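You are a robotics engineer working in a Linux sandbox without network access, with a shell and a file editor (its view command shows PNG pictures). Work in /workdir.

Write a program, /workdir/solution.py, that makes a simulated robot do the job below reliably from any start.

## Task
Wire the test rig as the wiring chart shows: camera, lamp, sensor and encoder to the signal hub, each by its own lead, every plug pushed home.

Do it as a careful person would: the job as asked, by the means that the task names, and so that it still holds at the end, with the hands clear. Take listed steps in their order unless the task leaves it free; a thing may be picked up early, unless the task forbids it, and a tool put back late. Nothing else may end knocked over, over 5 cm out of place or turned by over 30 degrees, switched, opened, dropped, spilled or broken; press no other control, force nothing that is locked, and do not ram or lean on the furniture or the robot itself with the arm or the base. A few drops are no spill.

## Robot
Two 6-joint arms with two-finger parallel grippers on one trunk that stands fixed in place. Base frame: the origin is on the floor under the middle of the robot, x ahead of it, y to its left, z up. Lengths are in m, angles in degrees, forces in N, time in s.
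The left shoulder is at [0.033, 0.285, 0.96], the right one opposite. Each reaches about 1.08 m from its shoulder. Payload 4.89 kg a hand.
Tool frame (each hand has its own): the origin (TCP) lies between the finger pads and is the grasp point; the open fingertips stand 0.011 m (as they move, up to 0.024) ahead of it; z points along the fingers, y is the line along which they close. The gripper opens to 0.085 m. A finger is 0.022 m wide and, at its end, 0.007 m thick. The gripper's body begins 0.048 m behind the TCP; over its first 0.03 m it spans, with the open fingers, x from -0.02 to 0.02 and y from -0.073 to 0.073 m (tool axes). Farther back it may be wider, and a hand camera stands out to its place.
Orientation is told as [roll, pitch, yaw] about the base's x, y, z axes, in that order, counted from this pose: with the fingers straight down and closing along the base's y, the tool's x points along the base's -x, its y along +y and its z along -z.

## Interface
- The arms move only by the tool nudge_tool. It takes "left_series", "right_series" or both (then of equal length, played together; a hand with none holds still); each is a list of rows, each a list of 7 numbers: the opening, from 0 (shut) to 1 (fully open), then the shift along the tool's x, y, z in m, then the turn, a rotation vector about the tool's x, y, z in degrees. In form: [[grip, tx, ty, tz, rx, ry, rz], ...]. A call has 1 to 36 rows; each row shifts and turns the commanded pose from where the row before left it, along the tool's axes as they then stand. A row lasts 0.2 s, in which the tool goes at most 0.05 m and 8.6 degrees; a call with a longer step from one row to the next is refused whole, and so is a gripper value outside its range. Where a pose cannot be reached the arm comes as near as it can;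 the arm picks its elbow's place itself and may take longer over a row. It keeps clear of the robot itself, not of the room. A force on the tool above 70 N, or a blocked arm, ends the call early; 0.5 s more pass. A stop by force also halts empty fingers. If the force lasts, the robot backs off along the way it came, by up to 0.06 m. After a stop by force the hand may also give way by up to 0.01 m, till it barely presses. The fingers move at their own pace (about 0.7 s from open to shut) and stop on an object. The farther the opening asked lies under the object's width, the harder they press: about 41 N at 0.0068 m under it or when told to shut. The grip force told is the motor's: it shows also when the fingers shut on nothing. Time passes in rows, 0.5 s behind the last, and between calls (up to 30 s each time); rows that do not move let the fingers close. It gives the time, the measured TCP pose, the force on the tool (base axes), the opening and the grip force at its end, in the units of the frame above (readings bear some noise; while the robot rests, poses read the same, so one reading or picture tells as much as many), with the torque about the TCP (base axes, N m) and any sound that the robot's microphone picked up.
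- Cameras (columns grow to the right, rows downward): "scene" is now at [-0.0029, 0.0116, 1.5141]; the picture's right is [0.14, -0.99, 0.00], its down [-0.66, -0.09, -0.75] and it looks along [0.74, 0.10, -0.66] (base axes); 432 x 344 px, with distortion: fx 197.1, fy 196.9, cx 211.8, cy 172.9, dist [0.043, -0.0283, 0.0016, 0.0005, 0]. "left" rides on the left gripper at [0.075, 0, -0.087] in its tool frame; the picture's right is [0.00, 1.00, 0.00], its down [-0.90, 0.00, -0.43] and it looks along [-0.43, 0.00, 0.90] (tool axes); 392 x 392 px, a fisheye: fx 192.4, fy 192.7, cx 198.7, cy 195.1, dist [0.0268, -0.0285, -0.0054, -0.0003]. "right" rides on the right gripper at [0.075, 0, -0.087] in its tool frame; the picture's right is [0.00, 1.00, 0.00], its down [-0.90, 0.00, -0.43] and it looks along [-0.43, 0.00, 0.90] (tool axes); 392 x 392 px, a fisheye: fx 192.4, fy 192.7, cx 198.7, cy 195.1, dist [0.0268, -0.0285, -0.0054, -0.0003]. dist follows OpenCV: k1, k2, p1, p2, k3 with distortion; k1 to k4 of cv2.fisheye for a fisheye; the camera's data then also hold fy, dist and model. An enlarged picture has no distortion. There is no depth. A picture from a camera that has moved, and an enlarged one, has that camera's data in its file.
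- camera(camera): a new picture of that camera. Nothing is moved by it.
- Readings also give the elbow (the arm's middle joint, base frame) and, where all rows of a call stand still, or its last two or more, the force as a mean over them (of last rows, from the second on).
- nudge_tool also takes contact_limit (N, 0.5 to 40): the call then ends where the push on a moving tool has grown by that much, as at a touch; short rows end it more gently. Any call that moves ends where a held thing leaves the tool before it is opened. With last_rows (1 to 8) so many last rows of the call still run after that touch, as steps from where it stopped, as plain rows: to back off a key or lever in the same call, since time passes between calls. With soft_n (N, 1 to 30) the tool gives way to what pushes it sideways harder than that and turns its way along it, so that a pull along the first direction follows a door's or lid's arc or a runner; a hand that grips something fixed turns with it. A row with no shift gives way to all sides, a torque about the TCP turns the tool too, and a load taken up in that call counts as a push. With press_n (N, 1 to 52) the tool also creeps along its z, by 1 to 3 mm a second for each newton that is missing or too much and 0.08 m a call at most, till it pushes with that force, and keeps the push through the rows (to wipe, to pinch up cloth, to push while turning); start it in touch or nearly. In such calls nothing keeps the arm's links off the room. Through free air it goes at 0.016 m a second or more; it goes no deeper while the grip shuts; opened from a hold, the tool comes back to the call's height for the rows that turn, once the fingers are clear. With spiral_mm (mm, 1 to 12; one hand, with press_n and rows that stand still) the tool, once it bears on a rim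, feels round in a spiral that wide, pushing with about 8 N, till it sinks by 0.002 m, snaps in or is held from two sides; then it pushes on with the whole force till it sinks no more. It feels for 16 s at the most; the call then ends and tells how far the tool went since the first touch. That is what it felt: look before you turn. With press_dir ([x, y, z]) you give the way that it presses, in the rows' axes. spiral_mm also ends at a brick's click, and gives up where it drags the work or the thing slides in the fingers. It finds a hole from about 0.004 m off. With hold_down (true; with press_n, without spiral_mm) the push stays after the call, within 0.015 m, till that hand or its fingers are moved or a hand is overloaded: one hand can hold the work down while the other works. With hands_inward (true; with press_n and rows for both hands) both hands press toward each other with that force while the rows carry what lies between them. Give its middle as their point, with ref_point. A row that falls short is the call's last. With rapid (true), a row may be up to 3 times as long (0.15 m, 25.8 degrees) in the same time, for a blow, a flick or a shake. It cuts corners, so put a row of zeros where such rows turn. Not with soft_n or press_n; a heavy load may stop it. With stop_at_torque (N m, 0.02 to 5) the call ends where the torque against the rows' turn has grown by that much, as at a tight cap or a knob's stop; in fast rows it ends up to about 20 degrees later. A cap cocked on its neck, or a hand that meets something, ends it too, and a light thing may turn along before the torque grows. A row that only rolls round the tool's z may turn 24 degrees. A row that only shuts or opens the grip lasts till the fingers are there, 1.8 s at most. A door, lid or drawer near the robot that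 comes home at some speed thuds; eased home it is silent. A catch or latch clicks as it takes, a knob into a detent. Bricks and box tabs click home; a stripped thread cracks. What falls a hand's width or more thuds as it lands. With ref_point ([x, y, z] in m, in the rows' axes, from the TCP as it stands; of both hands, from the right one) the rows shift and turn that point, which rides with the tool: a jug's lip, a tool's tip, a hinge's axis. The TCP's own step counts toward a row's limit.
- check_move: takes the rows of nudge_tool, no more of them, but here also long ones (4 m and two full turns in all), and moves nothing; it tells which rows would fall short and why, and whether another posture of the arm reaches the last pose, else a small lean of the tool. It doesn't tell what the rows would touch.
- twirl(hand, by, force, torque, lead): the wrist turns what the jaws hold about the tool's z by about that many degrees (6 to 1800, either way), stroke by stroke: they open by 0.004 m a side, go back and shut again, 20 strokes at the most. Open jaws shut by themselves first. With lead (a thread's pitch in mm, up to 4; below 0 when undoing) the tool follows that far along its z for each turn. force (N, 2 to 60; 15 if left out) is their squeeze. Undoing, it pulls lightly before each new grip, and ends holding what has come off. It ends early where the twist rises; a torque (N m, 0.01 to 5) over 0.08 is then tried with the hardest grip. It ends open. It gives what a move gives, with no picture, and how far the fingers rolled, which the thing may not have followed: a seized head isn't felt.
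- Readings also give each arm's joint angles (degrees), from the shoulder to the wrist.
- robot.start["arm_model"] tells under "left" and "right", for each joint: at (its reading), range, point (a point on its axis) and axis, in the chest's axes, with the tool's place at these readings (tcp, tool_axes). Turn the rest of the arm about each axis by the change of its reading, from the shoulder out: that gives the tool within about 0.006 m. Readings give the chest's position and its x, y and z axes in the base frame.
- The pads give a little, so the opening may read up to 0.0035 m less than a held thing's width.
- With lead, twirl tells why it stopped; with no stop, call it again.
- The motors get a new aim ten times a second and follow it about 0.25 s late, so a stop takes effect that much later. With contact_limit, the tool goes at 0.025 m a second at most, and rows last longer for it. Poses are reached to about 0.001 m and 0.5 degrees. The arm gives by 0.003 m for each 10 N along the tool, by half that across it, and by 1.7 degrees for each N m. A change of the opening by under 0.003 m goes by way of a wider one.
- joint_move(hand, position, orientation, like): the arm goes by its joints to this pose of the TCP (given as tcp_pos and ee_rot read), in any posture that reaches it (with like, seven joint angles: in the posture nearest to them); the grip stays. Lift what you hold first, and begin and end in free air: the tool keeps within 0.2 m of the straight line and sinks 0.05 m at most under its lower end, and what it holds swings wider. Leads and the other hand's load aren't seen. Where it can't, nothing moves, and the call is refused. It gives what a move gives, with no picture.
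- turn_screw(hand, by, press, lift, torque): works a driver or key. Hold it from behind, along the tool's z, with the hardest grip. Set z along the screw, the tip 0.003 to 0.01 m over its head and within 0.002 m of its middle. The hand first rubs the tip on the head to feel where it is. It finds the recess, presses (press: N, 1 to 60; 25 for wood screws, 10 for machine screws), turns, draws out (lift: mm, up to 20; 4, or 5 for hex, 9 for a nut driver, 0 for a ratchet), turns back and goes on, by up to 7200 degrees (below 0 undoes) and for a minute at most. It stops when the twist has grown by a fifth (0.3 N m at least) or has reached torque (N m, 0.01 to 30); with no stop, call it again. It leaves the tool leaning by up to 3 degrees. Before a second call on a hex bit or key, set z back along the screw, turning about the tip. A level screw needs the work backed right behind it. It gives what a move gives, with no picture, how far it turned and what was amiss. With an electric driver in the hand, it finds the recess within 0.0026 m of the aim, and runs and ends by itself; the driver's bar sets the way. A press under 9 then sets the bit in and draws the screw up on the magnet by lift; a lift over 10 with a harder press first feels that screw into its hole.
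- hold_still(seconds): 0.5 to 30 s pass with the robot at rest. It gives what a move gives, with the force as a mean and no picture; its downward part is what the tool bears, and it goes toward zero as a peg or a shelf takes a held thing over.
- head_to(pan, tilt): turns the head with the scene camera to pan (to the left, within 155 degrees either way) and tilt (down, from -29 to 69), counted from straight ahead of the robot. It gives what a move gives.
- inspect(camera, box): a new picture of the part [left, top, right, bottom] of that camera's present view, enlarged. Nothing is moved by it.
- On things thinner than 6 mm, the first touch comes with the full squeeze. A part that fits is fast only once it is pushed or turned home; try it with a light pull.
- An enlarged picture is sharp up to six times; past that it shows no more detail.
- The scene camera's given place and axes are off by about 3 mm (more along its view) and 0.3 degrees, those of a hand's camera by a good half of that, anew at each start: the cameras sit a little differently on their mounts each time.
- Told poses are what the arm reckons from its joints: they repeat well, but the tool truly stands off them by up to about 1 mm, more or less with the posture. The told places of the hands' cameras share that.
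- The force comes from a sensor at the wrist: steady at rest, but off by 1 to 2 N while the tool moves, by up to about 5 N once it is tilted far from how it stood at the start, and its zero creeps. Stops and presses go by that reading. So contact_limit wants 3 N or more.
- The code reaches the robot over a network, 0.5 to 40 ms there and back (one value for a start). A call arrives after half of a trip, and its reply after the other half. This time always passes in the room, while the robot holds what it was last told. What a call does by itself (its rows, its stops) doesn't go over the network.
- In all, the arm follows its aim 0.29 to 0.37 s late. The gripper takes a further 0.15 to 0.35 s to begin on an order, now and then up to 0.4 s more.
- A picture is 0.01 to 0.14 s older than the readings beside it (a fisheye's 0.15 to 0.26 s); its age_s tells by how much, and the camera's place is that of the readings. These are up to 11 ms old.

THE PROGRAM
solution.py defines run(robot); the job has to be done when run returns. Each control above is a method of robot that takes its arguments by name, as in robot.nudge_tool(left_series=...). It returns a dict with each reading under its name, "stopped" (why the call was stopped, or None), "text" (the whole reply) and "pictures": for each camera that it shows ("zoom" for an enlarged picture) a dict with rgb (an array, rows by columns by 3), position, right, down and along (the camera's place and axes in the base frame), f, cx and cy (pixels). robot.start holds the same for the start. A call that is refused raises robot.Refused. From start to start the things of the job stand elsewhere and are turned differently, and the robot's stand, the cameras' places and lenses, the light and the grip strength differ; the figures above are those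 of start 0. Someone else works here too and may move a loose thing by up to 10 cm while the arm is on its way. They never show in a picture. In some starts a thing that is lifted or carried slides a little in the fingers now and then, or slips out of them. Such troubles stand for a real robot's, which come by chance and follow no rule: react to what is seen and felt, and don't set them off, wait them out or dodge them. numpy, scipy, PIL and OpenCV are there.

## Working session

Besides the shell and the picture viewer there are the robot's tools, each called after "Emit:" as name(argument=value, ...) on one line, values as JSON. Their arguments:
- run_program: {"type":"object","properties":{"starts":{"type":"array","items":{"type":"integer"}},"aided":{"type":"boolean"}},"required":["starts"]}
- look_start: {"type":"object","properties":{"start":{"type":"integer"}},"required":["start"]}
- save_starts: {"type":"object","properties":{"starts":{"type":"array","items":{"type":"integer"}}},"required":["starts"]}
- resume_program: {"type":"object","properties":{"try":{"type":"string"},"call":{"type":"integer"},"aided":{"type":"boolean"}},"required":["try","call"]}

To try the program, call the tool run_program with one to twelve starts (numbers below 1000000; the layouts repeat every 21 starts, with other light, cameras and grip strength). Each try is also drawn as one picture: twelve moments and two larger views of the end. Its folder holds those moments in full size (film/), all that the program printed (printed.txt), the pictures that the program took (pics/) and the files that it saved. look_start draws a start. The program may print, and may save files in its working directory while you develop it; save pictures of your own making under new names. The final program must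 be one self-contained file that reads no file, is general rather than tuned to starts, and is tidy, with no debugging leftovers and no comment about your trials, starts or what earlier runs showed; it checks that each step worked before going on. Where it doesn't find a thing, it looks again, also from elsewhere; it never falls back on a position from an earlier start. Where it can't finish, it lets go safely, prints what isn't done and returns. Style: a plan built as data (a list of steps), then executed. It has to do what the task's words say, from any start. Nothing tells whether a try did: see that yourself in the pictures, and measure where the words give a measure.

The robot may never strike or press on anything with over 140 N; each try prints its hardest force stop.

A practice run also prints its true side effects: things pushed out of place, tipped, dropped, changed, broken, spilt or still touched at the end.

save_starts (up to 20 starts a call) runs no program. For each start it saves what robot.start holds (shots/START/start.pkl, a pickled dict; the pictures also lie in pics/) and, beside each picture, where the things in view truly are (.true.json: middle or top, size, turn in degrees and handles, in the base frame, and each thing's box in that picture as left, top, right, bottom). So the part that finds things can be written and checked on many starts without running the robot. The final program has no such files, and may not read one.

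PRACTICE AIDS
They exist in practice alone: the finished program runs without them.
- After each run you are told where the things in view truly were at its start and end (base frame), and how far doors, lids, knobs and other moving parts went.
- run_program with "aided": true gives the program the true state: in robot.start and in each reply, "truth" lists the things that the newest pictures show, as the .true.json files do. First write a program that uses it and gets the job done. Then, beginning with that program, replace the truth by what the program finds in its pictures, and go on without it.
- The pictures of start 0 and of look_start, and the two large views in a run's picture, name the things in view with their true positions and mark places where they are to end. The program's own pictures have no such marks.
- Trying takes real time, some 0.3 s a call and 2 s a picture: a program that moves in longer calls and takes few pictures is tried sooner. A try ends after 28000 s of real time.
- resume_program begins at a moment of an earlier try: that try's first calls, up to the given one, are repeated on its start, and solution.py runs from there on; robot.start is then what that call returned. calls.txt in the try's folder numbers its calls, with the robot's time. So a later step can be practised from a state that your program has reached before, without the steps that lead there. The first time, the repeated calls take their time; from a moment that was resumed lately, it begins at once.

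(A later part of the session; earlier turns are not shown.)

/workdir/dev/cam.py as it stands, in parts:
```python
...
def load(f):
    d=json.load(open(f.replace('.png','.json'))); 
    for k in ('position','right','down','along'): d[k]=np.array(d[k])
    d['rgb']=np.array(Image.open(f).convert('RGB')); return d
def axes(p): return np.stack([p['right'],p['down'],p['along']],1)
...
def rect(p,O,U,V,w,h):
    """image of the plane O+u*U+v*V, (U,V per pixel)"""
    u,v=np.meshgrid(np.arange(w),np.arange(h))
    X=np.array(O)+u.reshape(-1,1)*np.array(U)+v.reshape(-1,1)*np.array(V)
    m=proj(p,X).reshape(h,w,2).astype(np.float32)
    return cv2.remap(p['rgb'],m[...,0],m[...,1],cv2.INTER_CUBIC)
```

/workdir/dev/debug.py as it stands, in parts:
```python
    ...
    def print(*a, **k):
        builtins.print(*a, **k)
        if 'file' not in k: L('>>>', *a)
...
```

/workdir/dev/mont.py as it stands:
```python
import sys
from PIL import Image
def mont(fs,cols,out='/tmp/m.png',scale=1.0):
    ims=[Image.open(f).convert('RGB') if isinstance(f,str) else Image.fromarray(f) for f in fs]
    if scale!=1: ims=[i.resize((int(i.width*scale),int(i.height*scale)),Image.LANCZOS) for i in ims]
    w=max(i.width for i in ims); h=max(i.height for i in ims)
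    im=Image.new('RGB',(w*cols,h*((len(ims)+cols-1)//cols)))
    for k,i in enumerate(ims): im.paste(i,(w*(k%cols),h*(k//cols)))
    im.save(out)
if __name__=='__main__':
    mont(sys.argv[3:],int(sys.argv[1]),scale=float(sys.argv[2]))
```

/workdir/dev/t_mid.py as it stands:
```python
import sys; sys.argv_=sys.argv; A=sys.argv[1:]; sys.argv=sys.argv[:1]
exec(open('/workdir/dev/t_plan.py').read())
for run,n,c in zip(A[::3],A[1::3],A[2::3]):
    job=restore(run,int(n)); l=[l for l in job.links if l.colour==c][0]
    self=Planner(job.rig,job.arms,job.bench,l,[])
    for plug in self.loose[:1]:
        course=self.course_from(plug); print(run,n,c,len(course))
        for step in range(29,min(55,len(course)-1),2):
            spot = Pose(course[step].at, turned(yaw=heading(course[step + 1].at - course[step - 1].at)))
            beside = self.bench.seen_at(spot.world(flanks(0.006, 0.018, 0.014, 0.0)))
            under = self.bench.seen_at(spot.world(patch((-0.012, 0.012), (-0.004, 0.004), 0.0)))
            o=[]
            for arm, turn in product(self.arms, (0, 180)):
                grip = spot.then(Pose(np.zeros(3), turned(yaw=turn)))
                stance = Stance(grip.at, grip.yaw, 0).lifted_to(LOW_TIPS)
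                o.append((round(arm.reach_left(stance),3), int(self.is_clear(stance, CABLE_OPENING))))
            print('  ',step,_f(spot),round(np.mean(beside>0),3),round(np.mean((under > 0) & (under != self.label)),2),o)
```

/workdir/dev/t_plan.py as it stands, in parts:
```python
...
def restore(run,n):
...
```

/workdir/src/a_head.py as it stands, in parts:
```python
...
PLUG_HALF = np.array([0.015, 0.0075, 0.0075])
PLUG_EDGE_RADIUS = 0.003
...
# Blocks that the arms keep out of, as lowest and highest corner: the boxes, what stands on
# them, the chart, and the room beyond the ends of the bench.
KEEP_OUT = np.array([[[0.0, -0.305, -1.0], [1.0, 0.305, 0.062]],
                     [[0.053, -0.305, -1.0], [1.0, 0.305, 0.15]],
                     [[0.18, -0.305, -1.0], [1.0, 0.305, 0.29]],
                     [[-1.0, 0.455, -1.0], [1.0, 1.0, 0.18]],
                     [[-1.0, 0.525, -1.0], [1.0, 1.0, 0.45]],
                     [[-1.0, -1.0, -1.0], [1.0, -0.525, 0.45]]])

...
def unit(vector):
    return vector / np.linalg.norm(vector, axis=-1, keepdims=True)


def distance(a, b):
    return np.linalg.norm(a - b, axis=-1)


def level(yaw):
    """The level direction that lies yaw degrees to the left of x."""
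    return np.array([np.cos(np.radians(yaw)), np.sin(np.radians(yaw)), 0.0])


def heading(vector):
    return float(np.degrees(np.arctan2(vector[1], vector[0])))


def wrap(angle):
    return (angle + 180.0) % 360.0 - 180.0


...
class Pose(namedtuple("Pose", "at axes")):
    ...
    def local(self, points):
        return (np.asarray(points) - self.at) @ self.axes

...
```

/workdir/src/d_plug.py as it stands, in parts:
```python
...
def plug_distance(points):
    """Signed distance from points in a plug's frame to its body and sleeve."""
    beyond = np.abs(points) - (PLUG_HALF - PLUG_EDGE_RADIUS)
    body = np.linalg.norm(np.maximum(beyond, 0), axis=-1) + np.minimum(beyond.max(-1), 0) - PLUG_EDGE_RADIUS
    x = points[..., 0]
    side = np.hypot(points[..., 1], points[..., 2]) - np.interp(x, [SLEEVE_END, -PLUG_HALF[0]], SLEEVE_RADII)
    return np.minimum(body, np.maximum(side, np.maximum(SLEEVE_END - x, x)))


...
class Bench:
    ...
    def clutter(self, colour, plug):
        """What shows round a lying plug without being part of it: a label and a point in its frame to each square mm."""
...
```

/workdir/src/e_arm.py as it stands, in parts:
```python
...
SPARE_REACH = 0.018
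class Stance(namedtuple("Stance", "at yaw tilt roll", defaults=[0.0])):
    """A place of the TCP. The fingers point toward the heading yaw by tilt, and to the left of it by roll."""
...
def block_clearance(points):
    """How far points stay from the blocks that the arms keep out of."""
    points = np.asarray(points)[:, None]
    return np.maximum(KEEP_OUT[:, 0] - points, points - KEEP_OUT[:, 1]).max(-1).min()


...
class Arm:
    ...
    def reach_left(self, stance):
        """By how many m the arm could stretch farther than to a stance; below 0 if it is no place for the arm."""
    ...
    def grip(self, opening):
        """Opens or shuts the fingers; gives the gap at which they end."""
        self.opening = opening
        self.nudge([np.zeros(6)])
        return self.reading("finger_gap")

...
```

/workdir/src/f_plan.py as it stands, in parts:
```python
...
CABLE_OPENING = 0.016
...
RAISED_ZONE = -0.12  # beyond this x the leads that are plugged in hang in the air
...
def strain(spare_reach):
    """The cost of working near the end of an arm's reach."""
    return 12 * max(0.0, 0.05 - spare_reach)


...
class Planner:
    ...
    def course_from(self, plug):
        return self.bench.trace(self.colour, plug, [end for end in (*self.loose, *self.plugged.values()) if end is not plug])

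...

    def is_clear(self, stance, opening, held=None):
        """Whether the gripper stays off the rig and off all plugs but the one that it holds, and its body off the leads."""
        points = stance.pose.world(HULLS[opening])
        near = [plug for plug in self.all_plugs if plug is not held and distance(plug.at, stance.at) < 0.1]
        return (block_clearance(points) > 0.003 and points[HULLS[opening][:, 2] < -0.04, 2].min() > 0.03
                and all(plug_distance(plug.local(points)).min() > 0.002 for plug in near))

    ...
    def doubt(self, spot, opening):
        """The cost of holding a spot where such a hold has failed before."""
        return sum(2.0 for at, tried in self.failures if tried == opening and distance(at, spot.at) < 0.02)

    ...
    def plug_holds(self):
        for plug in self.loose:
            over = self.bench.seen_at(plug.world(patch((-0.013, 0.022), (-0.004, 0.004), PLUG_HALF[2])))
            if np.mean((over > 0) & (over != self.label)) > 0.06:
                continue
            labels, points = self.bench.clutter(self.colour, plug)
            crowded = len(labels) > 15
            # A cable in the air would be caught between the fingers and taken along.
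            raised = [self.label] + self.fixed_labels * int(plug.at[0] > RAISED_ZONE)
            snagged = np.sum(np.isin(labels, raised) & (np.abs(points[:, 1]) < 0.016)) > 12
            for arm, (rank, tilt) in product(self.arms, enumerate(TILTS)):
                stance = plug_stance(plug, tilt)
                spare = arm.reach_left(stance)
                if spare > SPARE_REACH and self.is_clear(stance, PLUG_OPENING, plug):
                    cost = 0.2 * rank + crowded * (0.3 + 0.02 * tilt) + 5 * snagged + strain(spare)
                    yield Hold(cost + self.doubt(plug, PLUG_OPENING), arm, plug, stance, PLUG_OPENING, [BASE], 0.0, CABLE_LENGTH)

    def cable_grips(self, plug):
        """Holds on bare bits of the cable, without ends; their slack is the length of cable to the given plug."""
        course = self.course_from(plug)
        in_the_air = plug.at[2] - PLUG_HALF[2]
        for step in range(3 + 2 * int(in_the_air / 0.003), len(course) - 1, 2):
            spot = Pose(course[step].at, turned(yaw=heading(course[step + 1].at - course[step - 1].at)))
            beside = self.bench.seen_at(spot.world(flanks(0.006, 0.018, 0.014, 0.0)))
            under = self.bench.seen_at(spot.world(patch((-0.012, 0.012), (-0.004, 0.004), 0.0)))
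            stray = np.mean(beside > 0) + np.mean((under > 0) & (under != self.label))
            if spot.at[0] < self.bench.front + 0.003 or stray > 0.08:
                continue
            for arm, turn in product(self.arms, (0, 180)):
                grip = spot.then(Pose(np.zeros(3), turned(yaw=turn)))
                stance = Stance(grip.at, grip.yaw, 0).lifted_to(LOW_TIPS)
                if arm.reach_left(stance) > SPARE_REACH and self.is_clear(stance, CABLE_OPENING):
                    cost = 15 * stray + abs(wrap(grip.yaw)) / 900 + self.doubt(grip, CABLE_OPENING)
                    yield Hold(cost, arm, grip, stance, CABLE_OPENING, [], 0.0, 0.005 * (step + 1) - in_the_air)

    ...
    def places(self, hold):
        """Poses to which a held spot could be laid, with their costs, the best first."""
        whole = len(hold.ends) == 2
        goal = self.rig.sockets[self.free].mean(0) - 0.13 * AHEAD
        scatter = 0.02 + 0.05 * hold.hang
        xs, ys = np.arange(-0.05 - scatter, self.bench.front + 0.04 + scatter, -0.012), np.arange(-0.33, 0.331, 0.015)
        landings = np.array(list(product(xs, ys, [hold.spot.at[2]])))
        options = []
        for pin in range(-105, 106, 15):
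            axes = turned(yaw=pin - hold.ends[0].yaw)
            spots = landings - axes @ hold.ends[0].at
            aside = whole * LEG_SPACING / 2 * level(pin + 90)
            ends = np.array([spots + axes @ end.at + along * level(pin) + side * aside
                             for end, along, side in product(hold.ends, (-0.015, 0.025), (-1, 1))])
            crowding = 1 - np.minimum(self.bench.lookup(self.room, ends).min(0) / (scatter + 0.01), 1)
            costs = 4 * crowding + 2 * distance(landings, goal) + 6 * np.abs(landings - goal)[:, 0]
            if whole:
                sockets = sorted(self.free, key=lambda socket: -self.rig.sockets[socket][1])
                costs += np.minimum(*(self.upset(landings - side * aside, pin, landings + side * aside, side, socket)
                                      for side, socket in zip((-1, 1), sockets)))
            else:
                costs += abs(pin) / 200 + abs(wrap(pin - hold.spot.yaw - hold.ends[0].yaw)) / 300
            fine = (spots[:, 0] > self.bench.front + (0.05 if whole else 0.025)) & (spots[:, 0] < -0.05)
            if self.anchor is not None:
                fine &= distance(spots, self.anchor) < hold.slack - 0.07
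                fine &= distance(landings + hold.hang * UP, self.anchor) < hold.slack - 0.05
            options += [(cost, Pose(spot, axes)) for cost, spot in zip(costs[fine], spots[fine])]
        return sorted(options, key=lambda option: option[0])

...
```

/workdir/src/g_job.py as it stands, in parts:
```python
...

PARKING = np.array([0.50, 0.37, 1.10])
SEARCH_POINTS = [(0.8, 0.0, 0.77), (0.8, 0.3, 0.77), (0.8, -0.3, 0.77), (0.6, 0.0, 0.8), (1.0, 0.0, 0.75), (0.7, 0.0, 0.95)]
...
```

```bash
cd /workdir && sed -i 's/A=sys.argv\[1:\]; sys.argv=sys.argv\[:1\]/AA=sys.argv[1:]; sys.argv=sys.argv[:1]/; s/zip(A\[::3\],A\[1::3\],A\[2::3\])/zip(AA[::3],AA[1::3],AA[2::3])/' dev/t_mid.py && python3 dev/t_mid.py 010_start0 54 yellow 010_start0 146 red 010_start1 130 red | sed 's/np.float64//g'
```

```text
010_start0 54 yellow 83
   29 P([-54.2, -325.5, 2.0],[0.0, 0.0, -100.0]) 0.0 0.0 [((-0.096), 1), ((-0.096), 1), ((0.211), 1), ((0.211), 1)]
   31 P([-56.7, -335.2, 2.0],[0.0, 0.0, -110.0]) 0.0 0.0 [((-0.101), 1), ((-0.101), 1), ((0.215), 1), ((0.215), 1)]
   33 P([-61.3, -344.0, 2.0],[0.0, 0.0, -126.0]) 0.001 0.0 [((-0.104), 1), ((-0.104), 1), (-1.0, 1), (-1.0, 1)]
   35 P([-68.2, -351.2, 2.0],[0.0, 0.0, -142.0]) 0.001 0.0 [((-0.105), 1), ((-0.105), 1), (-1.0, 1), (-1.0, 1)]
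   37 P([-76.5, -356.7, 2.0],[0.0, 0.0, -152.0]) 0.0 0.0 [((-0.103), 1), ((-0.103), 1), (-1.0, 1), (-1.0, 1)]
   39 P([-86.0, -359.8, 2.0],[0.0, 0.0, -174.0]) 0.003 0.0 [((-0.099), 1), ((-0.099), 1), (-1.0, 1), (-1.0, 1)]
   41 P([-96.0, -359.5, 2.0],[0.0, 0.0, 170.0]) 0.0 0.0 [((-0.092), 1), ((-0.092), 1), (-1.0, 1), (-1.0, 1)]
   43 P([-105.3, -356.1, 2.0],[0.0, 0.0, 152.0]) 0.0 0.0 [(-1.0, 1), ((-0.083), 1), (-1.0, 1), (-1.0, 1)]
   45 P([-113.2, -349.9, 2.0],[0.0, 0.0, 134.0]) 0.0 0.0 [(-1.0, 1), ((-0.074), 1), (-1.0, 1), (-1.0, 1)]
   47 P([-119.0, -341.9, 2.0],[0.0, 0.0, 116.0]) 0.003 0.0 [((-0.064), 1), ((-0.064), 1), (-1.0, 1), (-1.0, 1)]
   49 P([-121.8, -332.3, 2.0],[0.0, 0.0, 98.0]) 0.0 0.0 [((-0.055), 1), ((-0.055), 1), ((0.28), 1), ((0.28), 1)]
   51 P([-122.1, -322.4, 2.0],[0.0, 0.0, 86.0]) 0.0 0.0 [((-0.047), 1), ((-0.047), 1), ((0.279), 1), ((0.279), 1)]
   53 P([-120.7, -312.5, 2.0],[0.0, 0.0, 76.0]) 0.0 0.0 [((-0.04), 1), ((-0.04), 1), ((0.276), 1), ((0.276), 1)]
010_start0 146 red 82
   29 P([-197.1, 325.2, 2.0],[0.0, 0.0, 98.0]) 0.0 0.0 [((0.356), 1), ((0.356), 1), ((-0.019), 1), ((-0.019), 1)]
   31 P([-197.8, 335.1, 2.0],[0.0, 0.0, 90.0]) 0.0 0.0 [((0.358), 1), ((0.358), 1), ((-0.027), 1), ((-0.027), 1)]
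   33 P([-196.1, 344.9, 2.0],[0.0, 0.0, 66.0]) 0.003 0.0 [((0.357), 1), ((0.357), 1), ((-0.036), 1), ((-0.036), 1)]
   35 P([-190.8, 353.4, 2.0],[0.0, 0.0, 50.0]) 0.0 0.0 [(-1.0, 1), (-1.0, 1), ((-0.046), 1), (-1.0, 1)]
   37 P([-183.3, 360.1, 2.0],[0.0, 0.0, 36.0]) 0.003 0.0 [(-1.0, 1), (-1.0, 1), ((-0.056), 1), (-1.0, 1)]
   39 P([-174.3, 364.1, 2.0],[0.0, 0.0, 10.0]) 0.001 0.0 [(-1.0, 1), (-1.0, 1), ((-0.064), 1), ((-0.064), 1)]
   41 P([-164.3, 364.4, 2.0],[0.0, 0.0, -6.0]) 0.0 0.0 [(-1.0, 1), (-1.0, 1), ((-0.071), 1), ((-0.071), 1)]
   43 P([-154.5, 362.3, 2.0],[0.0, 0.0, -18.0]) 0.001 0.0 [(-1.0, 1), (-1.0, 1), ((-0.075), 1), ((-0.075), 1)]
   45 P([-145.7, 357.7, 2.0],[0.0, 0.0, -32.0]) 0.0 0.0 [(-1.0, 1), (-1.0, 1), ((-0.077), 1), ((-0.077), 1)]
   47 P([-137.9, 351.5, 2.0],[0.0, 0.0, -48.0]) 0.0 0.0 [(-1.0, 1), (-1.0, 1), ((-0.077), 1), ((-0.077), 1)]
   49 P([-132.0, 343.5, 2.0],[0.0, 0.0, -60.0]) 0.0 0.0 [(-1.0, 1), (-1.0, 1), ((-0.074), 1), ((-0.074), 1)]
   51 P([-128.3, 334.2, 2.0],[0.0, 0.0, -76.0]) 0.0 0.0 [((0.287), 1), ((0.287), 1), ((-0.069), 1), ((-0.069), 1)]
   53 P([-127.2, 324.3, 2.0],[0.0, 0.0, -90.0]) 0.0 0.0 [((0.285), 1), ((0.285), 1), ((-0.062), 1), ((-0.062), 1)]
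010_start1 130 red 83
   29 P([-180.9, 366.2, 2.0],[0.0, 0.0, 112.0]) 0.0 0.0 [(-1.0, 1), (-1.0, 0), ((-0.095), 1), ((-0.095), 0)]
   31 P([-185.6, 375.1, 2.0],[0.0, 0.0, 126.0]) 0.0 0.0 [(-1.0, 1), (-1.0, 0), ((-0.1), 1), ((-0.1), 0)]
   33 P([-192.6, 382.2, 2.0],[0.0, 0.0, 140.0]) 0.0 0.0 [(-1.0, 1), (-1.0, 0), ((-0.101), 1), ((-0.101), 0)]
   35 P([-201.0, 387.5, 2.0],[0.0, 0.0, 154.0]) 0.0 0.0 [(-1.0, 1), (-1.0, 1), ((-0.1), 1), ((-0.1), 1)]
   37 P([-210.4, 390.9, 2.0],[0.0, 0.0, 168.0]) 0.0 0.0 [(-1.0, 0), (-1.0, 0), ((-0.097), 0), ((-0.097), 0)]
   39 P([-220.3, 391.6, 2.0],[0.0, 0.0, -178.0]) 0.0 0.0 [(-1.0, 0), (-1.0, 0), ((-0.092), 0), ((-0.092), 0)]
   41 P([-230.2, 390.2, 2.0],[0.0, 0.0, -164.0]) 0.0 0.0 [(-1.0, 0), (-1.0, 0), ((-0.085), 0), ((-0.085), 0)]
   43 P([-239.3, 386.2, 2.0],[0.0, 0.0, -144.0]) 0.003 0.0 [(-1.0, 0), (-1.0, 1), (-1.0, 0), ((-0.076), 1)]
   45 P([-245.7, 378.6, 2.0],[0.0, 0.0, -122.0]) 0.0 0.0 [(-1.0, 0), (-1.0, 1), (-1.0, 0), ((-0.066), 1)]
   47 P([-250.1, 369.6, 2.0],[0.0, 0.0, -108.0]) 0.0 0.0 [(-1.0, 0), (-1.0, 1), ((-0.056), 0), ((-0.056), 1)]
   49 P([-251.5, 359.8, 2.0],[0.0, 0.0, -88.0]) 0.0 0.0 [(-1.0, 0), (-1.0, 1), ((-0.048), 0), ((-0.048), 1)]
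   51 P([-249.8, 349.9, 2.0],[0.0, 0.0, -72.0]) 0.0 0.0 [(-1.0, 1), (-1.0, 1), ((-0.041), 1), ((-0.041), 1)]
   53 P([-245.7, 340.8, 2.0],[0.0, 0.0, -62.0]) 0.0 0.0 [((0.357), 1), ((0.357), 1), ((-0.035), 1), ((-0.035), 1)]
```

```bash
cd /workdir && ls shots | tr '\n' ' '; ls shots/0 shots/0/pics; python3 dev/mont.py 4 1.1 $(for i in 0 1 2 5 6 7 12 18; do ls shots/$i/pics/*scene.png; done)
```

```text
0 1 10 11 12 13 14 15 16 17 18 19 2 3 4 5 6 7 8 9 shots/0:
pics
start.pkl

shots/0/pics:
000_left.json
000_left.png
000_left.true.json
000_right.json
000_right.png
000_right.true.json
000_scene.json
000_scene.png
000_scene.true.json
```

View /tmp/m.png

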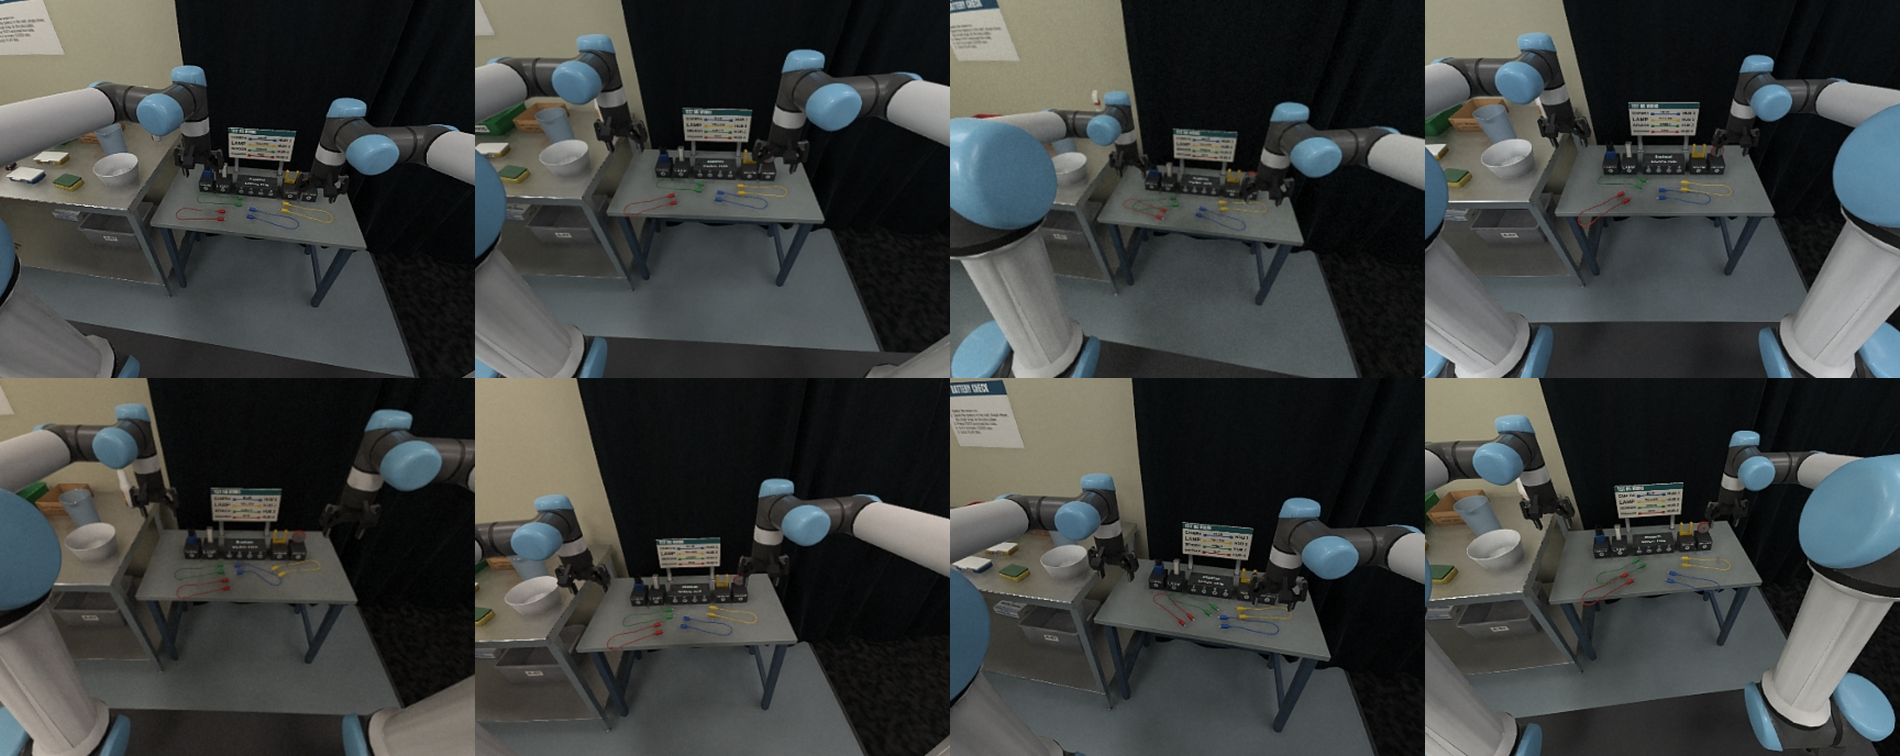

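```bash
cd /workdir && python3 - <<'EOF'
import json
d=json.load(open('shots/0/pics/000_scene.true.json'))
print(json.dumps(d)[:2500])
EOF
cat dev/cam.py | head -60; python3 - <<'EOF'
import pickle,numpy as np
s=pickle.load(open('/workdir/shots/0/start.pkl','rb'))
m=s['arm_model']['left']
for k in m: print(k,np.round(m[k],3).tolist())
EOF
```

```text
{"time_s": 0.0, "things": [{"name": "blue lead", "centre": [0.682, -0.098, 0.743], "corners": [[0.686, -0.185, 0.742], [0.723, -0.001, 0.747], [0.676, 0.007, 0.747], [0.647, -0.173, 0.742]], "top_z": 0.747, "box": [233, 192, 272, 208]}, {"name": "blue plug", "centre": [0.728, 0.022, 0.747], "size": [0.015, 0.015, 0.052], "yaw": 170.0, "tilt": 90, "foot_top_z": [0.74, 0.755], "box": [225, 188, 234, 193]}, {"name": "blue plug", "centre": [0.68, 0.031, 0.747], "size": [0.015, 0.015, 0.052], "yaw": 170.0, "tilt": 90, "foot_top_z": [0.74, 0.755], "box": [223, 195, 233, 200]}, {"name": "yellow lead", "centre": [0.745, -0.258, 0.743], "corners": [[0.756, -0.337, 0.742], [0.785, -0.161, 0.747], [0.738, -0.153, 0.747], [0.707, -0.331, 0.742]], "top_z": 0.747, "box": [264, 186, 303, 203]}, {"name": "yellow plug", "centre": [0.789, -0.137, 0.747], "size": [0.015, 0.015, 0.052], "yaw": 171.0, "tilt": 90, "foot_top_z": [0.74, 0.755], "box": [255, 183, 265, 188]}, {"name": "yellow plug", "centre": [0.742, -0.129, 0.747], "size": [0.015, 0.015, 0.052], "yaw": 171.0, "tilt": 90, "foot_top_z": [0.74, 0.755], "box": [254, 189, 264, 194]}, {"name": "green lead", "centre": [0.778, 0.22, 0.743], "corners": [[0.751, 0.118, 0.747], [0.799, 0.117, 0.747], [0.801, 0.298, 0.742], [0.753, 0.3, 0.742]], "top_z": 0.747, "box": [179, 175, 213, 186]}, {"name": "green plug", "centre": [0.75, 0.095, 0.747], "size": [0.015, 0.015, 0.052], "yaw": -2.0, "tilt":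 90, "foot_top_z": [0.74, 0.755], "box": [212, 184, 221, 188]}, {"name": "green plug", "centre": [0.798, 0.093, 0.747], "size": [0.015, 0.015, 0.052], "yaw": -2.0, "tilt": 90, "foot_top_z": [0.74, 0.755], "box": [214, 179, 222, 182]}, {"name": "red lead", "centre": [0.665, 0.292, 0.743], "corners": [[0.647, 0.188, 0.747], [0.695, 0.191, 0.747], [0.684, 0.369, 0.742], [0.634, 0.369, 0.742]], "top_z": 0.747, "box": [160, 189, 197, 200]}, {"name": "red plug", "centre": [0.648, 0.164, 0.747], "size": [0.015, 0.015, 0.052], "yaw": 3.0, "tilt": 90, "foot_top_z": [0.74, 0.755], "box": [195, 197, 206, 201]}, {"name": "red plug", "centre": [0.696, 0.167, 0.747], "size": [0.015, 0.015, 0.052], "yaw": 3.0, "tilt": 90, "foot_top_z": [0.74, 0.755], "box": [197, 190, 207, 194]}]}
import numpy as np, cv2, json
from PIL import Image
def load(f):
    d=json.load(open(f.replace('.png','.json'))); 
    for k in ('position','right','down','along'): d[k]=np.array(d[k])
    d['rgb']=np.array(Image.open(f).convert('RGB')); return d
def axes(p): return np.stack([p['right'],p['down'],p['along']],1)
def rays(p,uv):
    uv=np.atleast_2d(np.asarray(uv,float))
    x=(uv[:,0]-p['cx'])/p['f']; y=(uv[:,1]-p['cy'])/p.get('fy',p['f'])
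    m=p.get('model')
    if m=='fisheye':
        k=p['dist']; rd=np.hypot(x,y); th=rd.copy()
        for _ in range(12): th=rd/(1+k[0]*th**2+k[1]*th**4+k[2]*th**6+k[3]*th**8)
        s=np.sin(th)/np.maximum(rd,1e-9); d=np.stack([x*s,y*s,np.cos(th)],1)
    else:
        if m=='radial':
            q=cv2.undistortPoints(np.stack([x,y],1)[:,None],np.eye(3),np.array(p['dist']))[:,0]; x,y=q.T
        d=np.stack([x,y,np.ones_like(x)],1); d/=np.linalg.norm(d,axis=1)[:,None]
    return d@axes(p).T
def proj(p,X):
    c=(np.atleast_2d(X)-p['position'])@axes(p); m=p.get('model')
    if m=='fisheye':
        k=p['dist']; r=np.hypot(c[:,0],c[:,1]); th=np.arctan2(r,c[:,2]); s=th*(1+k[0]*th**2+k[1]*th**4+k[2]*th**6+k[3]*th**8)/np.maximum(r,1e-9)
        x,y=c[:,0]*s,c[:,1]*s
    else:
        x,y=c[:,0]/c[:,2],c[:,1]/c[:,2]
        if m=='radial':
            k1,k2,p1,p2,k3=p['dist']; r2=x*x+y*y; s=1+k1*r2+k2*r2**2+k3*r2**3
            x,y=x*s+2*p1*x*y+p2*(r2+2*x*x), y*s+p1*(r2+2*y*y)+2*p2*x*y
    return np.stack([x*p['f']+p['cx'],y*p.get('fy',p['f'])+p['cy']],1)
def tri(obs):
    A=np.zeros((3,3)); b=np.zeros(3)
    for p,uv in obs:
        d=rays(p,uv)[0]; M=np.eye(3)-np.outer(d,d); A+=M; b+=M@p['position']
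    X=np.linalg.solve(A,b)
    return X,[np.round(proj(p,X)[0]-uv,1) for p,uv in obs]
def onplane(p,uv,P,n):
    d=rays(p,uv); n=np.array(n,float); t=((np.array(P)-p['position'])@n)/(d@n); return p['position']+d*t[:,None]
def rect(p,O,U,V,w,h):
    """image of the plane O+u*U+v*V, (U,V per pixel)"""
    u,v=np.meshgrid(np.arange(w),np.arange(h))
    X=np.array(O)+u.reshape(-1,1)*np.array(U)+v.reshape(-1,1)*np.array(V)
    m=proj(p,X).reshape(h,w,2).astype(np.float32)
    return cv2.remap(p['rgb'],m[...,0],m[...,1],cv2.INTER_CUBIC)
at [11.2, 1.92, 0.0, 95.21, 97.06, 89.94, 11.19]
range [[-170.0, 170.0], [-95.0, 112.0], [0.0, 0.0], [2.0, 164.0], [-66.0, 273.0], [-170.0, 170.0], [-175.0, 175.0]]
point [[0.06, 0.42, 0.0], [0.033, 0.285, 0.0], [0.033, 0.285, 0.0], [0.073, 0.41, 0.425], [0.454, 0.335, 0.376], [0.43, 0.21, 0.376], [0.528, 0.191, 0.276]]
axis [[0.0, 0.0, -1.0], [0.194, 0.981, 0.0], [0.0, 0.0, 0.0], [0.194, 0.981, 0.0], [-0.194, -0.981, 0.0], [0.981, -0.194, -0.001], [0.001, 0.001, 1.0]]Traceback (most recent call last):
  File "<stdin>", line 4, in <module>
    return _wrapfunc(a, 'round', decimals=decimals, out=out)
    return _wrapit(obj, method, *args, **kwds)
    result = getattr(arr, method)(*args, **kwds)
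numpy._core._exceptions._UFuncOutputCastingError: Cannot cast ufunc 'multiply' output from dtype('float64') to dtype('bool') with casting rule 'same_kind'
```

```bash
cd /workdir && python3 - <<'EOF'
import sys; sys.path.insert(0,'dev')
from cam import *
out=[]
for s,(fx,fy) in ((0,(0.824,0.015)),(7,(0.824,0.065)),(12,(0.875,0.065))):
  for z in (0.90,):
    p=load(f'shots/{s}/pics/000_scene.png')
    im=rect(p,[fx+0.5,fy+1.2,z],[0,-0.002,0],[-0.002,0,0],500,550).copy()
    for y in (0.4,0.5,0.6,0.7): 
        c=int((1.2-y)/0.002); cv2.line(im,(c,0),(c,549),(255,0,0),1); cv2.putText(im,str(y),(c,15),0,0.4,(255,255,0))
    for x in (-0.3,-0.2,-0.1,0,0.1):
        r=int((0.5-x)/0.002); cv2.line(im,(0,r),(499,r),(255,0,0),1); cv2.putText(im,str(x),(2,r),0,0.4,(255,255,0))
    out.append(im)
Image.fromarray(np.hstack(out)).save('/tmp/m.png')
EOF
```

```text
(no output)
```

View /tmp/m.png

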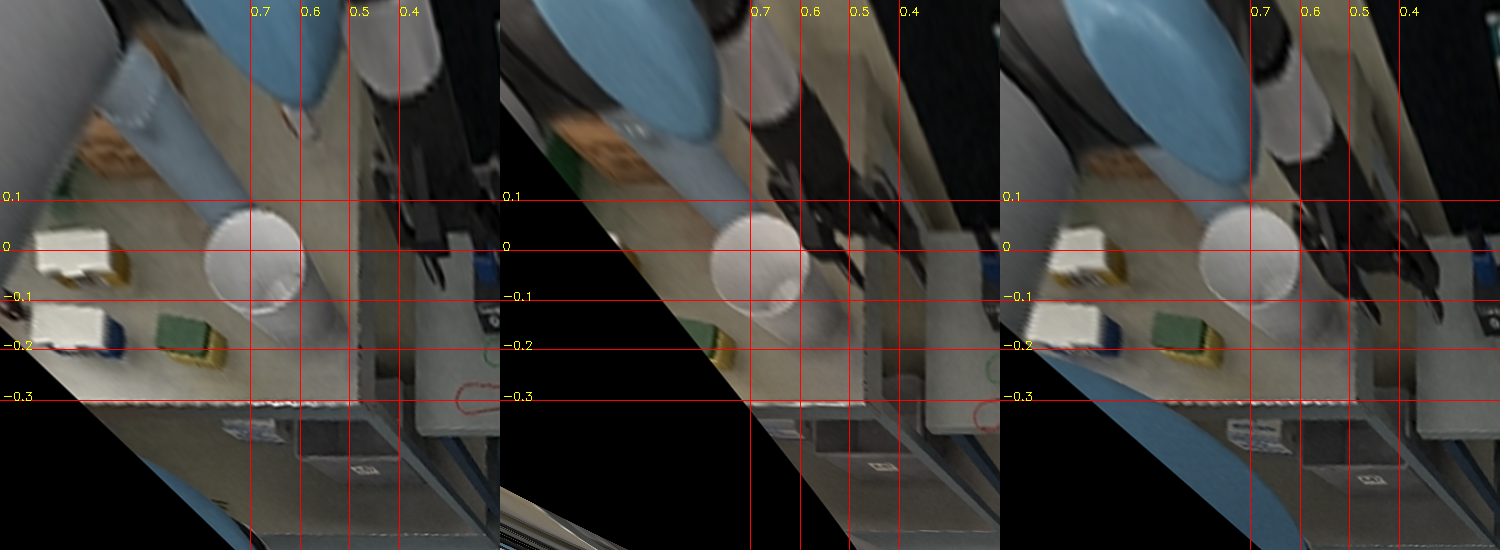

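```bash
cd /workdir && cat > /tmp/t.py <<'EOF'
import sys; sys.argv=sys.argv[:1]
exec(open('/workdir/dev/t_plan.py').read())
job=restore('010_start0',146)
for self,at in ((job.arms[0],[-0.164,0.364,0.025]),(job.arms[1],[-0.09,-0.36,0.025])):
    stance=Stance(np.array(at),0,0)
    pose, shoulder = stance.pose, self.frame.local(self.shoulder)
    wrist = pose.at - self.hand_length * pose.axes[:, 2] - shoulder
    swing = heading(wrist) - np.degrees(np.arcsin(np.clip(self.wrist_offset / np.hypot(*wrist[:2]), -1, 1)))
    sideways = level(swing + 90)
    forearm_end = wrist - self.wrist_offset * sideways - self.wrist_step * unit(np.cross(pose.axes[:, 2], sideways))
    print(shoulder,self.wrist_offset,self.wrist_step,self.hand_length,swing,shoulder+forearm_end,block_clearance([shoulder+forearm_end]))
EOF
python3 /tmp/t.py
```

```text
[-0.7659185   0.40566955  0.21932173] -0.13408511999999997 0.10003716999999997 0.24207876 8.879957983035817 [-0.28353614  0.48103575  0.26707876] 0.04396425125512582
[-0.76269517 -0.43105785  0.21838142] 0.13390273999999996 0.10005062 0.24204463 -5.38738732039697 [-0.20218068 -0.48391758  0.26704463] 0.041082422547234654
```

```bash
cd /workdir && python3 - <<'EOF'
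import re
def sub(f,a,b):
    s=open(f).read(); assert s.count(a)==1,(f,a,s.count(a)); open(f,'w').write(s.replace(a,b))
sub('src/a_head.py','''# them, the chart, and the room beyond the ends of the bench.''','''# them, the chart, the table to the left of the bench, and what stands on that.''')
sub('src/a_head.py','''                     [[-1.0, 0.455, -1.0], [1.0, 1.0, 0.18]],
                     [[-1.0, 0.525, -1.0], [1.0, 1.0, 0.45]],
                     [[-1.0, -1.0, -1.0], [1.0, -0.525, 0.45]]])''','''                     [[-0.33, 0.46, -1.0], [1.0, 1.0, 0.18]],
                     [[-0.2, 0.52, -1.0], [1.0, 1.0, 0.45]]])''')
sub('src/e_arm.py','''    return np.maximum(KEEP_OUT[:, 0] - points, points - KEEP_OUT[:, 1]).max(-1).min()''',
'''    return box_distance(np.maximum(KEEP_OUT[:, 0] - points, points - KEEP_OUT[:, 1])).min()''')
sub('src/a_head.py','''def level(yaw):''','''def box_distance(beyond):
    """The signed distance to a box, from how far a point lies beyond it along each axis."""
    return np.linalg.norm(np.maximum(beyond, 0), axis=-1) + np.minimum(beyond.max(-1), 0)


def level(yaw):''')
sub('src/d_plug.py','''    beyond = np.abs(points) - (PLUG_HALF - PLUG_EDGE_RADIUS)
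    body = np.linalg.norm(np.maximum(beyond, 0), axis=-1) + np.minimum(beyond.max(-1), 0) - PLUG_EDGE_RADIUS
''','''    body = box_distance(np.abs(points) - (PLUG_HALF - PLUG_EDGE_RADIUS)) - PLUG_EDGE_RADIUS
''')
sub('src/f_plan.py','''    def is_clear(self''','''    def is_snagged(self, plug):
        """Whether the fingers would catch a cable that hangs in the air, or the lead's other plug, along with a plug."""
        labels, points = self.bench.clutter(self.colour, plug)
        raised = [self.label] + self.fixed_labels * int(plug.at[0] > RAISED_ZONE)
        overhead = [spot.at for anchor in self.plugged.values() for spot in self.course_from(anchor)[:24]]
        return (np.sum(np.isin(labels, raised) & (np.abs(points[:, 1]) < 0.016)) > 12
                or any(distance(spot, plug.at) < 0.018 for spot in overhead))

    def is_clear(self''')
sub('src/f_plan.py','''            labels, points = self.bench.clutter(self.colour, plug)
            crowded = len(labels) > 15
            # A cable in the air would be caught between the fingers and taken along.
            raised = [self.label] + self.fixed_labels * int(plug.at[0] > RAISED_ZONE)
            snagged = np.sum(np.isin(labels, raised) & (np.abs(points[:, 1]) < 0.016)) > 12
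''','''            crowded = len(self.bench.clutter(self.colour, plug)[0]) > 15
            snagged = self.is_snagged(plug) or (crowded and len(self.loose) < len(self.free))
''')
sub('src/f_plan.py','''                if arm.reach_left(stance) > SPARE_REACH and self.is_clear(stance, CABLE_OPENING):
                    cost = 15 * stray + abs(wrap(grip.yaw)) / 900 + self.doubt(grip, CABLE_OPENING)
''','''                spare = arm.reach_left(stance)
                if spare > SPARE_REACH and self.is_clear(stance, CABLE_OPENING):
                    cost = 15 * stray + abs(wrap(grip.yaw)) / 900 + strain(spare / 2) + self.doubt(grip, CABLE_OPENING)
''')
sub('src/f_plan.py','''                                      for side, socket in zip((-1, 1), sockets)))
''','''                                      for side, socket in zip((-1, 1), sockets)))
                costs += 15 * np.maximum(spots[:, 0] - RAISED_ZONE, 0)
''')
sub('src/g_job.py','PARKING = np.array([0.50, 0.37, 1.10])','PARKING = np.array([0.46, 0.41, 1.10])')
EOF
./build.sh && python3 dev/t_plan.py 010_start4 71 yellow 010_start4 242 red 010_start0 54 yellow 010_start0 116 green 010_start0 146 red 010_start1 130 red 010_start0 192 red | cut -c1-230
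```

```text
1541 solution.py
010_start4 71 yellow [P([-71.0, -106.0, 7.5],[0.0, 0.0, 76.0])] []
   5.81 Hold(c=5.70 left P([-71.0, -106.0, 7.5],[0.0, 0.0, 76.0]) t=0 hang=0.000) 4 0.0
   10.43 Hold(c=5.70 left P([-71.0, -106.0, 7.5],[0.0, 0.0, 76.0]) t=0 hang=0.000) P([-130.0, -30.0, 7.5],[0.0, 0.0, 0.0]) 0.1
   5.46 Hold(c=0.38 right P([-77.4, -152.4, 2.0],[0.0, 0.0, 72.0]) t=0 hang=0.072) [S([-119.1, -26.1, 128.5],4.9,0.0), S([-179.0, -42.2, 31.5],4.9,0.0)] 0.2
   3.37 Hold(c=0.34 right P([-152.2, -311.8, 2.0],[0.0, 0.0, -28.0]) t=0 hang=0.272) [S([-119.6, -120.0, 328.5],173.5,-0.0), S([-119.6, 142.0, 31.5],173.5,-0.0)] 0.7
010_start4 242 red [P([-52.0, -77.0, 7.5],[0.0, 0.0, -36.0])] [5]
   5.19 Hold(c=5.00 right P([-52.0, -77.0, 7.5],[0.0, 0.0, -36.0]) t=20 hang=0.000) 7 0.0
   7.58 Hold(c=5.00 left P([-52.0, -77.0, 7.5],[0.0, 0.0, -36.0]) t=20 hang=0.000) P([-130.0, -255.0, 7.5],[0.0, 0.0, 0.0]) 0.1
   3.27 Hold(c=0.34 left P([-85.5, -50.9, 2.0],[0.0, 0.0, -32.0]) t=0 hang=0.072) [S([-121.4, -252.1, 128.1],5.9,6.2,-8), S([-180.6, -255.0, 31.5],5.9,0.0)] 0.2
010_start0 54 yellow [P([-36.0, -150.0, 7.5],[0.0, 0.0, 84.0]), P([-83.0, -142.0, 7.5],[0.0, 0.0, 84.0])] []
   2.24 Hold(c=0.00 right P([-83.0, -142.0, 7.5],[0.0, 0.0, 84.0]) t=20 hang=0.000) 1 0.1
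   4.68 Hold(c=0.00 right P([-83.0, -142.0, 7.5],[0.0, 0.0, 84.0]) t=20 hang=0.000) P([-130.0, 45.0, 7.5],[0.0, 0.0, 0.0]) 0.2
   5.39 Hold(c=0.38 right P([-86.3, -189.1, 2.0],[0.0, 0.0, 76.0]) t=0 hang=0.072) [S([-118.6, 45.0, 128.5],-9.9,0.0), S([-180.6, 45.0, 31.5],-9.9,0.0)] 0.4
   3.12 Hold(c=0.07 right P([-94.7, -359.9, 2.0],[0.0, 0.0, -6.0]) t=0 hang=0.262) [S([-131.1, 30.0, 318.5],3.4,0.0), S([-131.1, -222.0, 31.5],3.4,0.0)] 0.7
010_start0 116 green [P([-115.0, -122.0, 7.5],[0.0, 0.0, -84.0]), P([-155.0, -77.0, 7.5],[0.0, 0.0, -68.0])] []
   0.19 Hold(c=0.00 left P([-115.0, -122.0, 7.5],[0.0, 0.0, -84.0]) t=20 hang=0.000) 3 0.0
   4.64 Hold(c=0.00 left P([-155.0, -77.0, 7.5],[0.0, 0.0, -68.0]) t=20 hang=0.000) P([-130.0, -60.0, 7.5],[0.0, 0.0, 0.0]) 0.1
   5.36 Hold(c=0.38 left P([-165.5, -33.0, 2.0],[0.0, 0.0, -72.0]) t=0 hang=0.072) [S([-118.6, -75.0, 128.5],4.5,0.0), S([-180.6, -75.0, 31.5],4.5,0.0)] 0.3
   4.26 Hold(c=1.03 left P([-79.7, 69.3, 2.0],[0.0, 0.0, 82.0]) t=0 hang=0.297) [S([-132.8, -60.0, 353.5],-79.9,0.0), S([-138.1, -340.9, 30.1],-79.9,17.3,10)] 0.7
010_start0 146 red [P([-176.0, 149.0, 7.5],[0.0, 0.0, -84.0]), P([-128.0, 152.0, 7.5],[0.0, 0.0, -84.0])] []
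   8.99 Hold(c=0.15 right P([-176.0, 149.0, 7.5],[0.0, 0.0, -84.0]) t=20 hang=0.000) 7 0.0
   12.66 Hold(c=0.00 left P([-176.0, 149.0, 7.5],[0.0, 0.0, -84.0]) t=20 hang=0.000) P([-130.0, -165.0, 7.5],[0.0, 0.0, 0.0]) 0.1
   13.39 Hold(c=0.39 left P([-126.9, 200.2, 2.0],[0.0, 0.0, -84.0]) t=0 hang=0.072) [S([-118.6, -165.0, 128.5],7.3,0.0), S([-180.6, -165.0, 31.5],7.3,0.0)] 0.3
   3.09 Hold(c=0.06 left P([-169.5, 364.7, 2.0],[0.0, 0.0, 2.0]) t=0 hang=0.262) [S([-136.6, -234.2, 317.1],-2.7,14.7,-14), S([-131.1, 12.0, 31.5],-2.7,0.0)] 0.7
010_start1 130 red [P([-129.0, 198.0, 7.5],[0.0, 0.0, -68.0]), P([-173.0, 181.0, 7.5],[0.0, 0.0, -68.0])] []
   8.9 Hold(c=0.00 left P([-129.0, 198.0, 7.5],[0.0, 0.0, -68.0]) t=20 hang=0.000) 5 0.0
   12.65 Hold(c=0.00 left P([-129.0, 198.0, 7.5],[0.0, 0.0, -68.0]) t=20 hang=0.000) P([-130.0, -195.0, 7.5],[0.0, 0.0, 0.0]) 0.1
   13.36 Hold(c=0.37 left P([-186.3, 225.8, 2.0],[0.0, 0.0, -64.0]) t=0 hang=0.072) [S([-121.7, -192.3, 128.1],9.5,6.4,-8), S([-180.6, -195.0, 31.5],9.5,0.0)] 0.4
   3.11 Hold(c=0.08 left P([-230.2, 390.2, 2.0],[0.0, 0.0, 16.0]) t=0 hang=0.262) [S([-139.2, -246.7, 315.4],-5.5,23.5,-19), S([-131.1, -3.0, 31.5],-5.5,0.0)] 0.7
010_start0 192 red [P([-19.0, -259.0, 7.5],[0.0, 0.0, 148.0])] [7]
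   12.08 Hold(c=0.00 right P([-128.8, -110.5, 2.0],[0.0, 0.0, -0.7]) t=0 hang=0.000) [S([-60.0, -259.9, 239.0],-0.7,0.0), S([-75.0, -445.4, 31.5],-0.7,0.0)] 0.3
```

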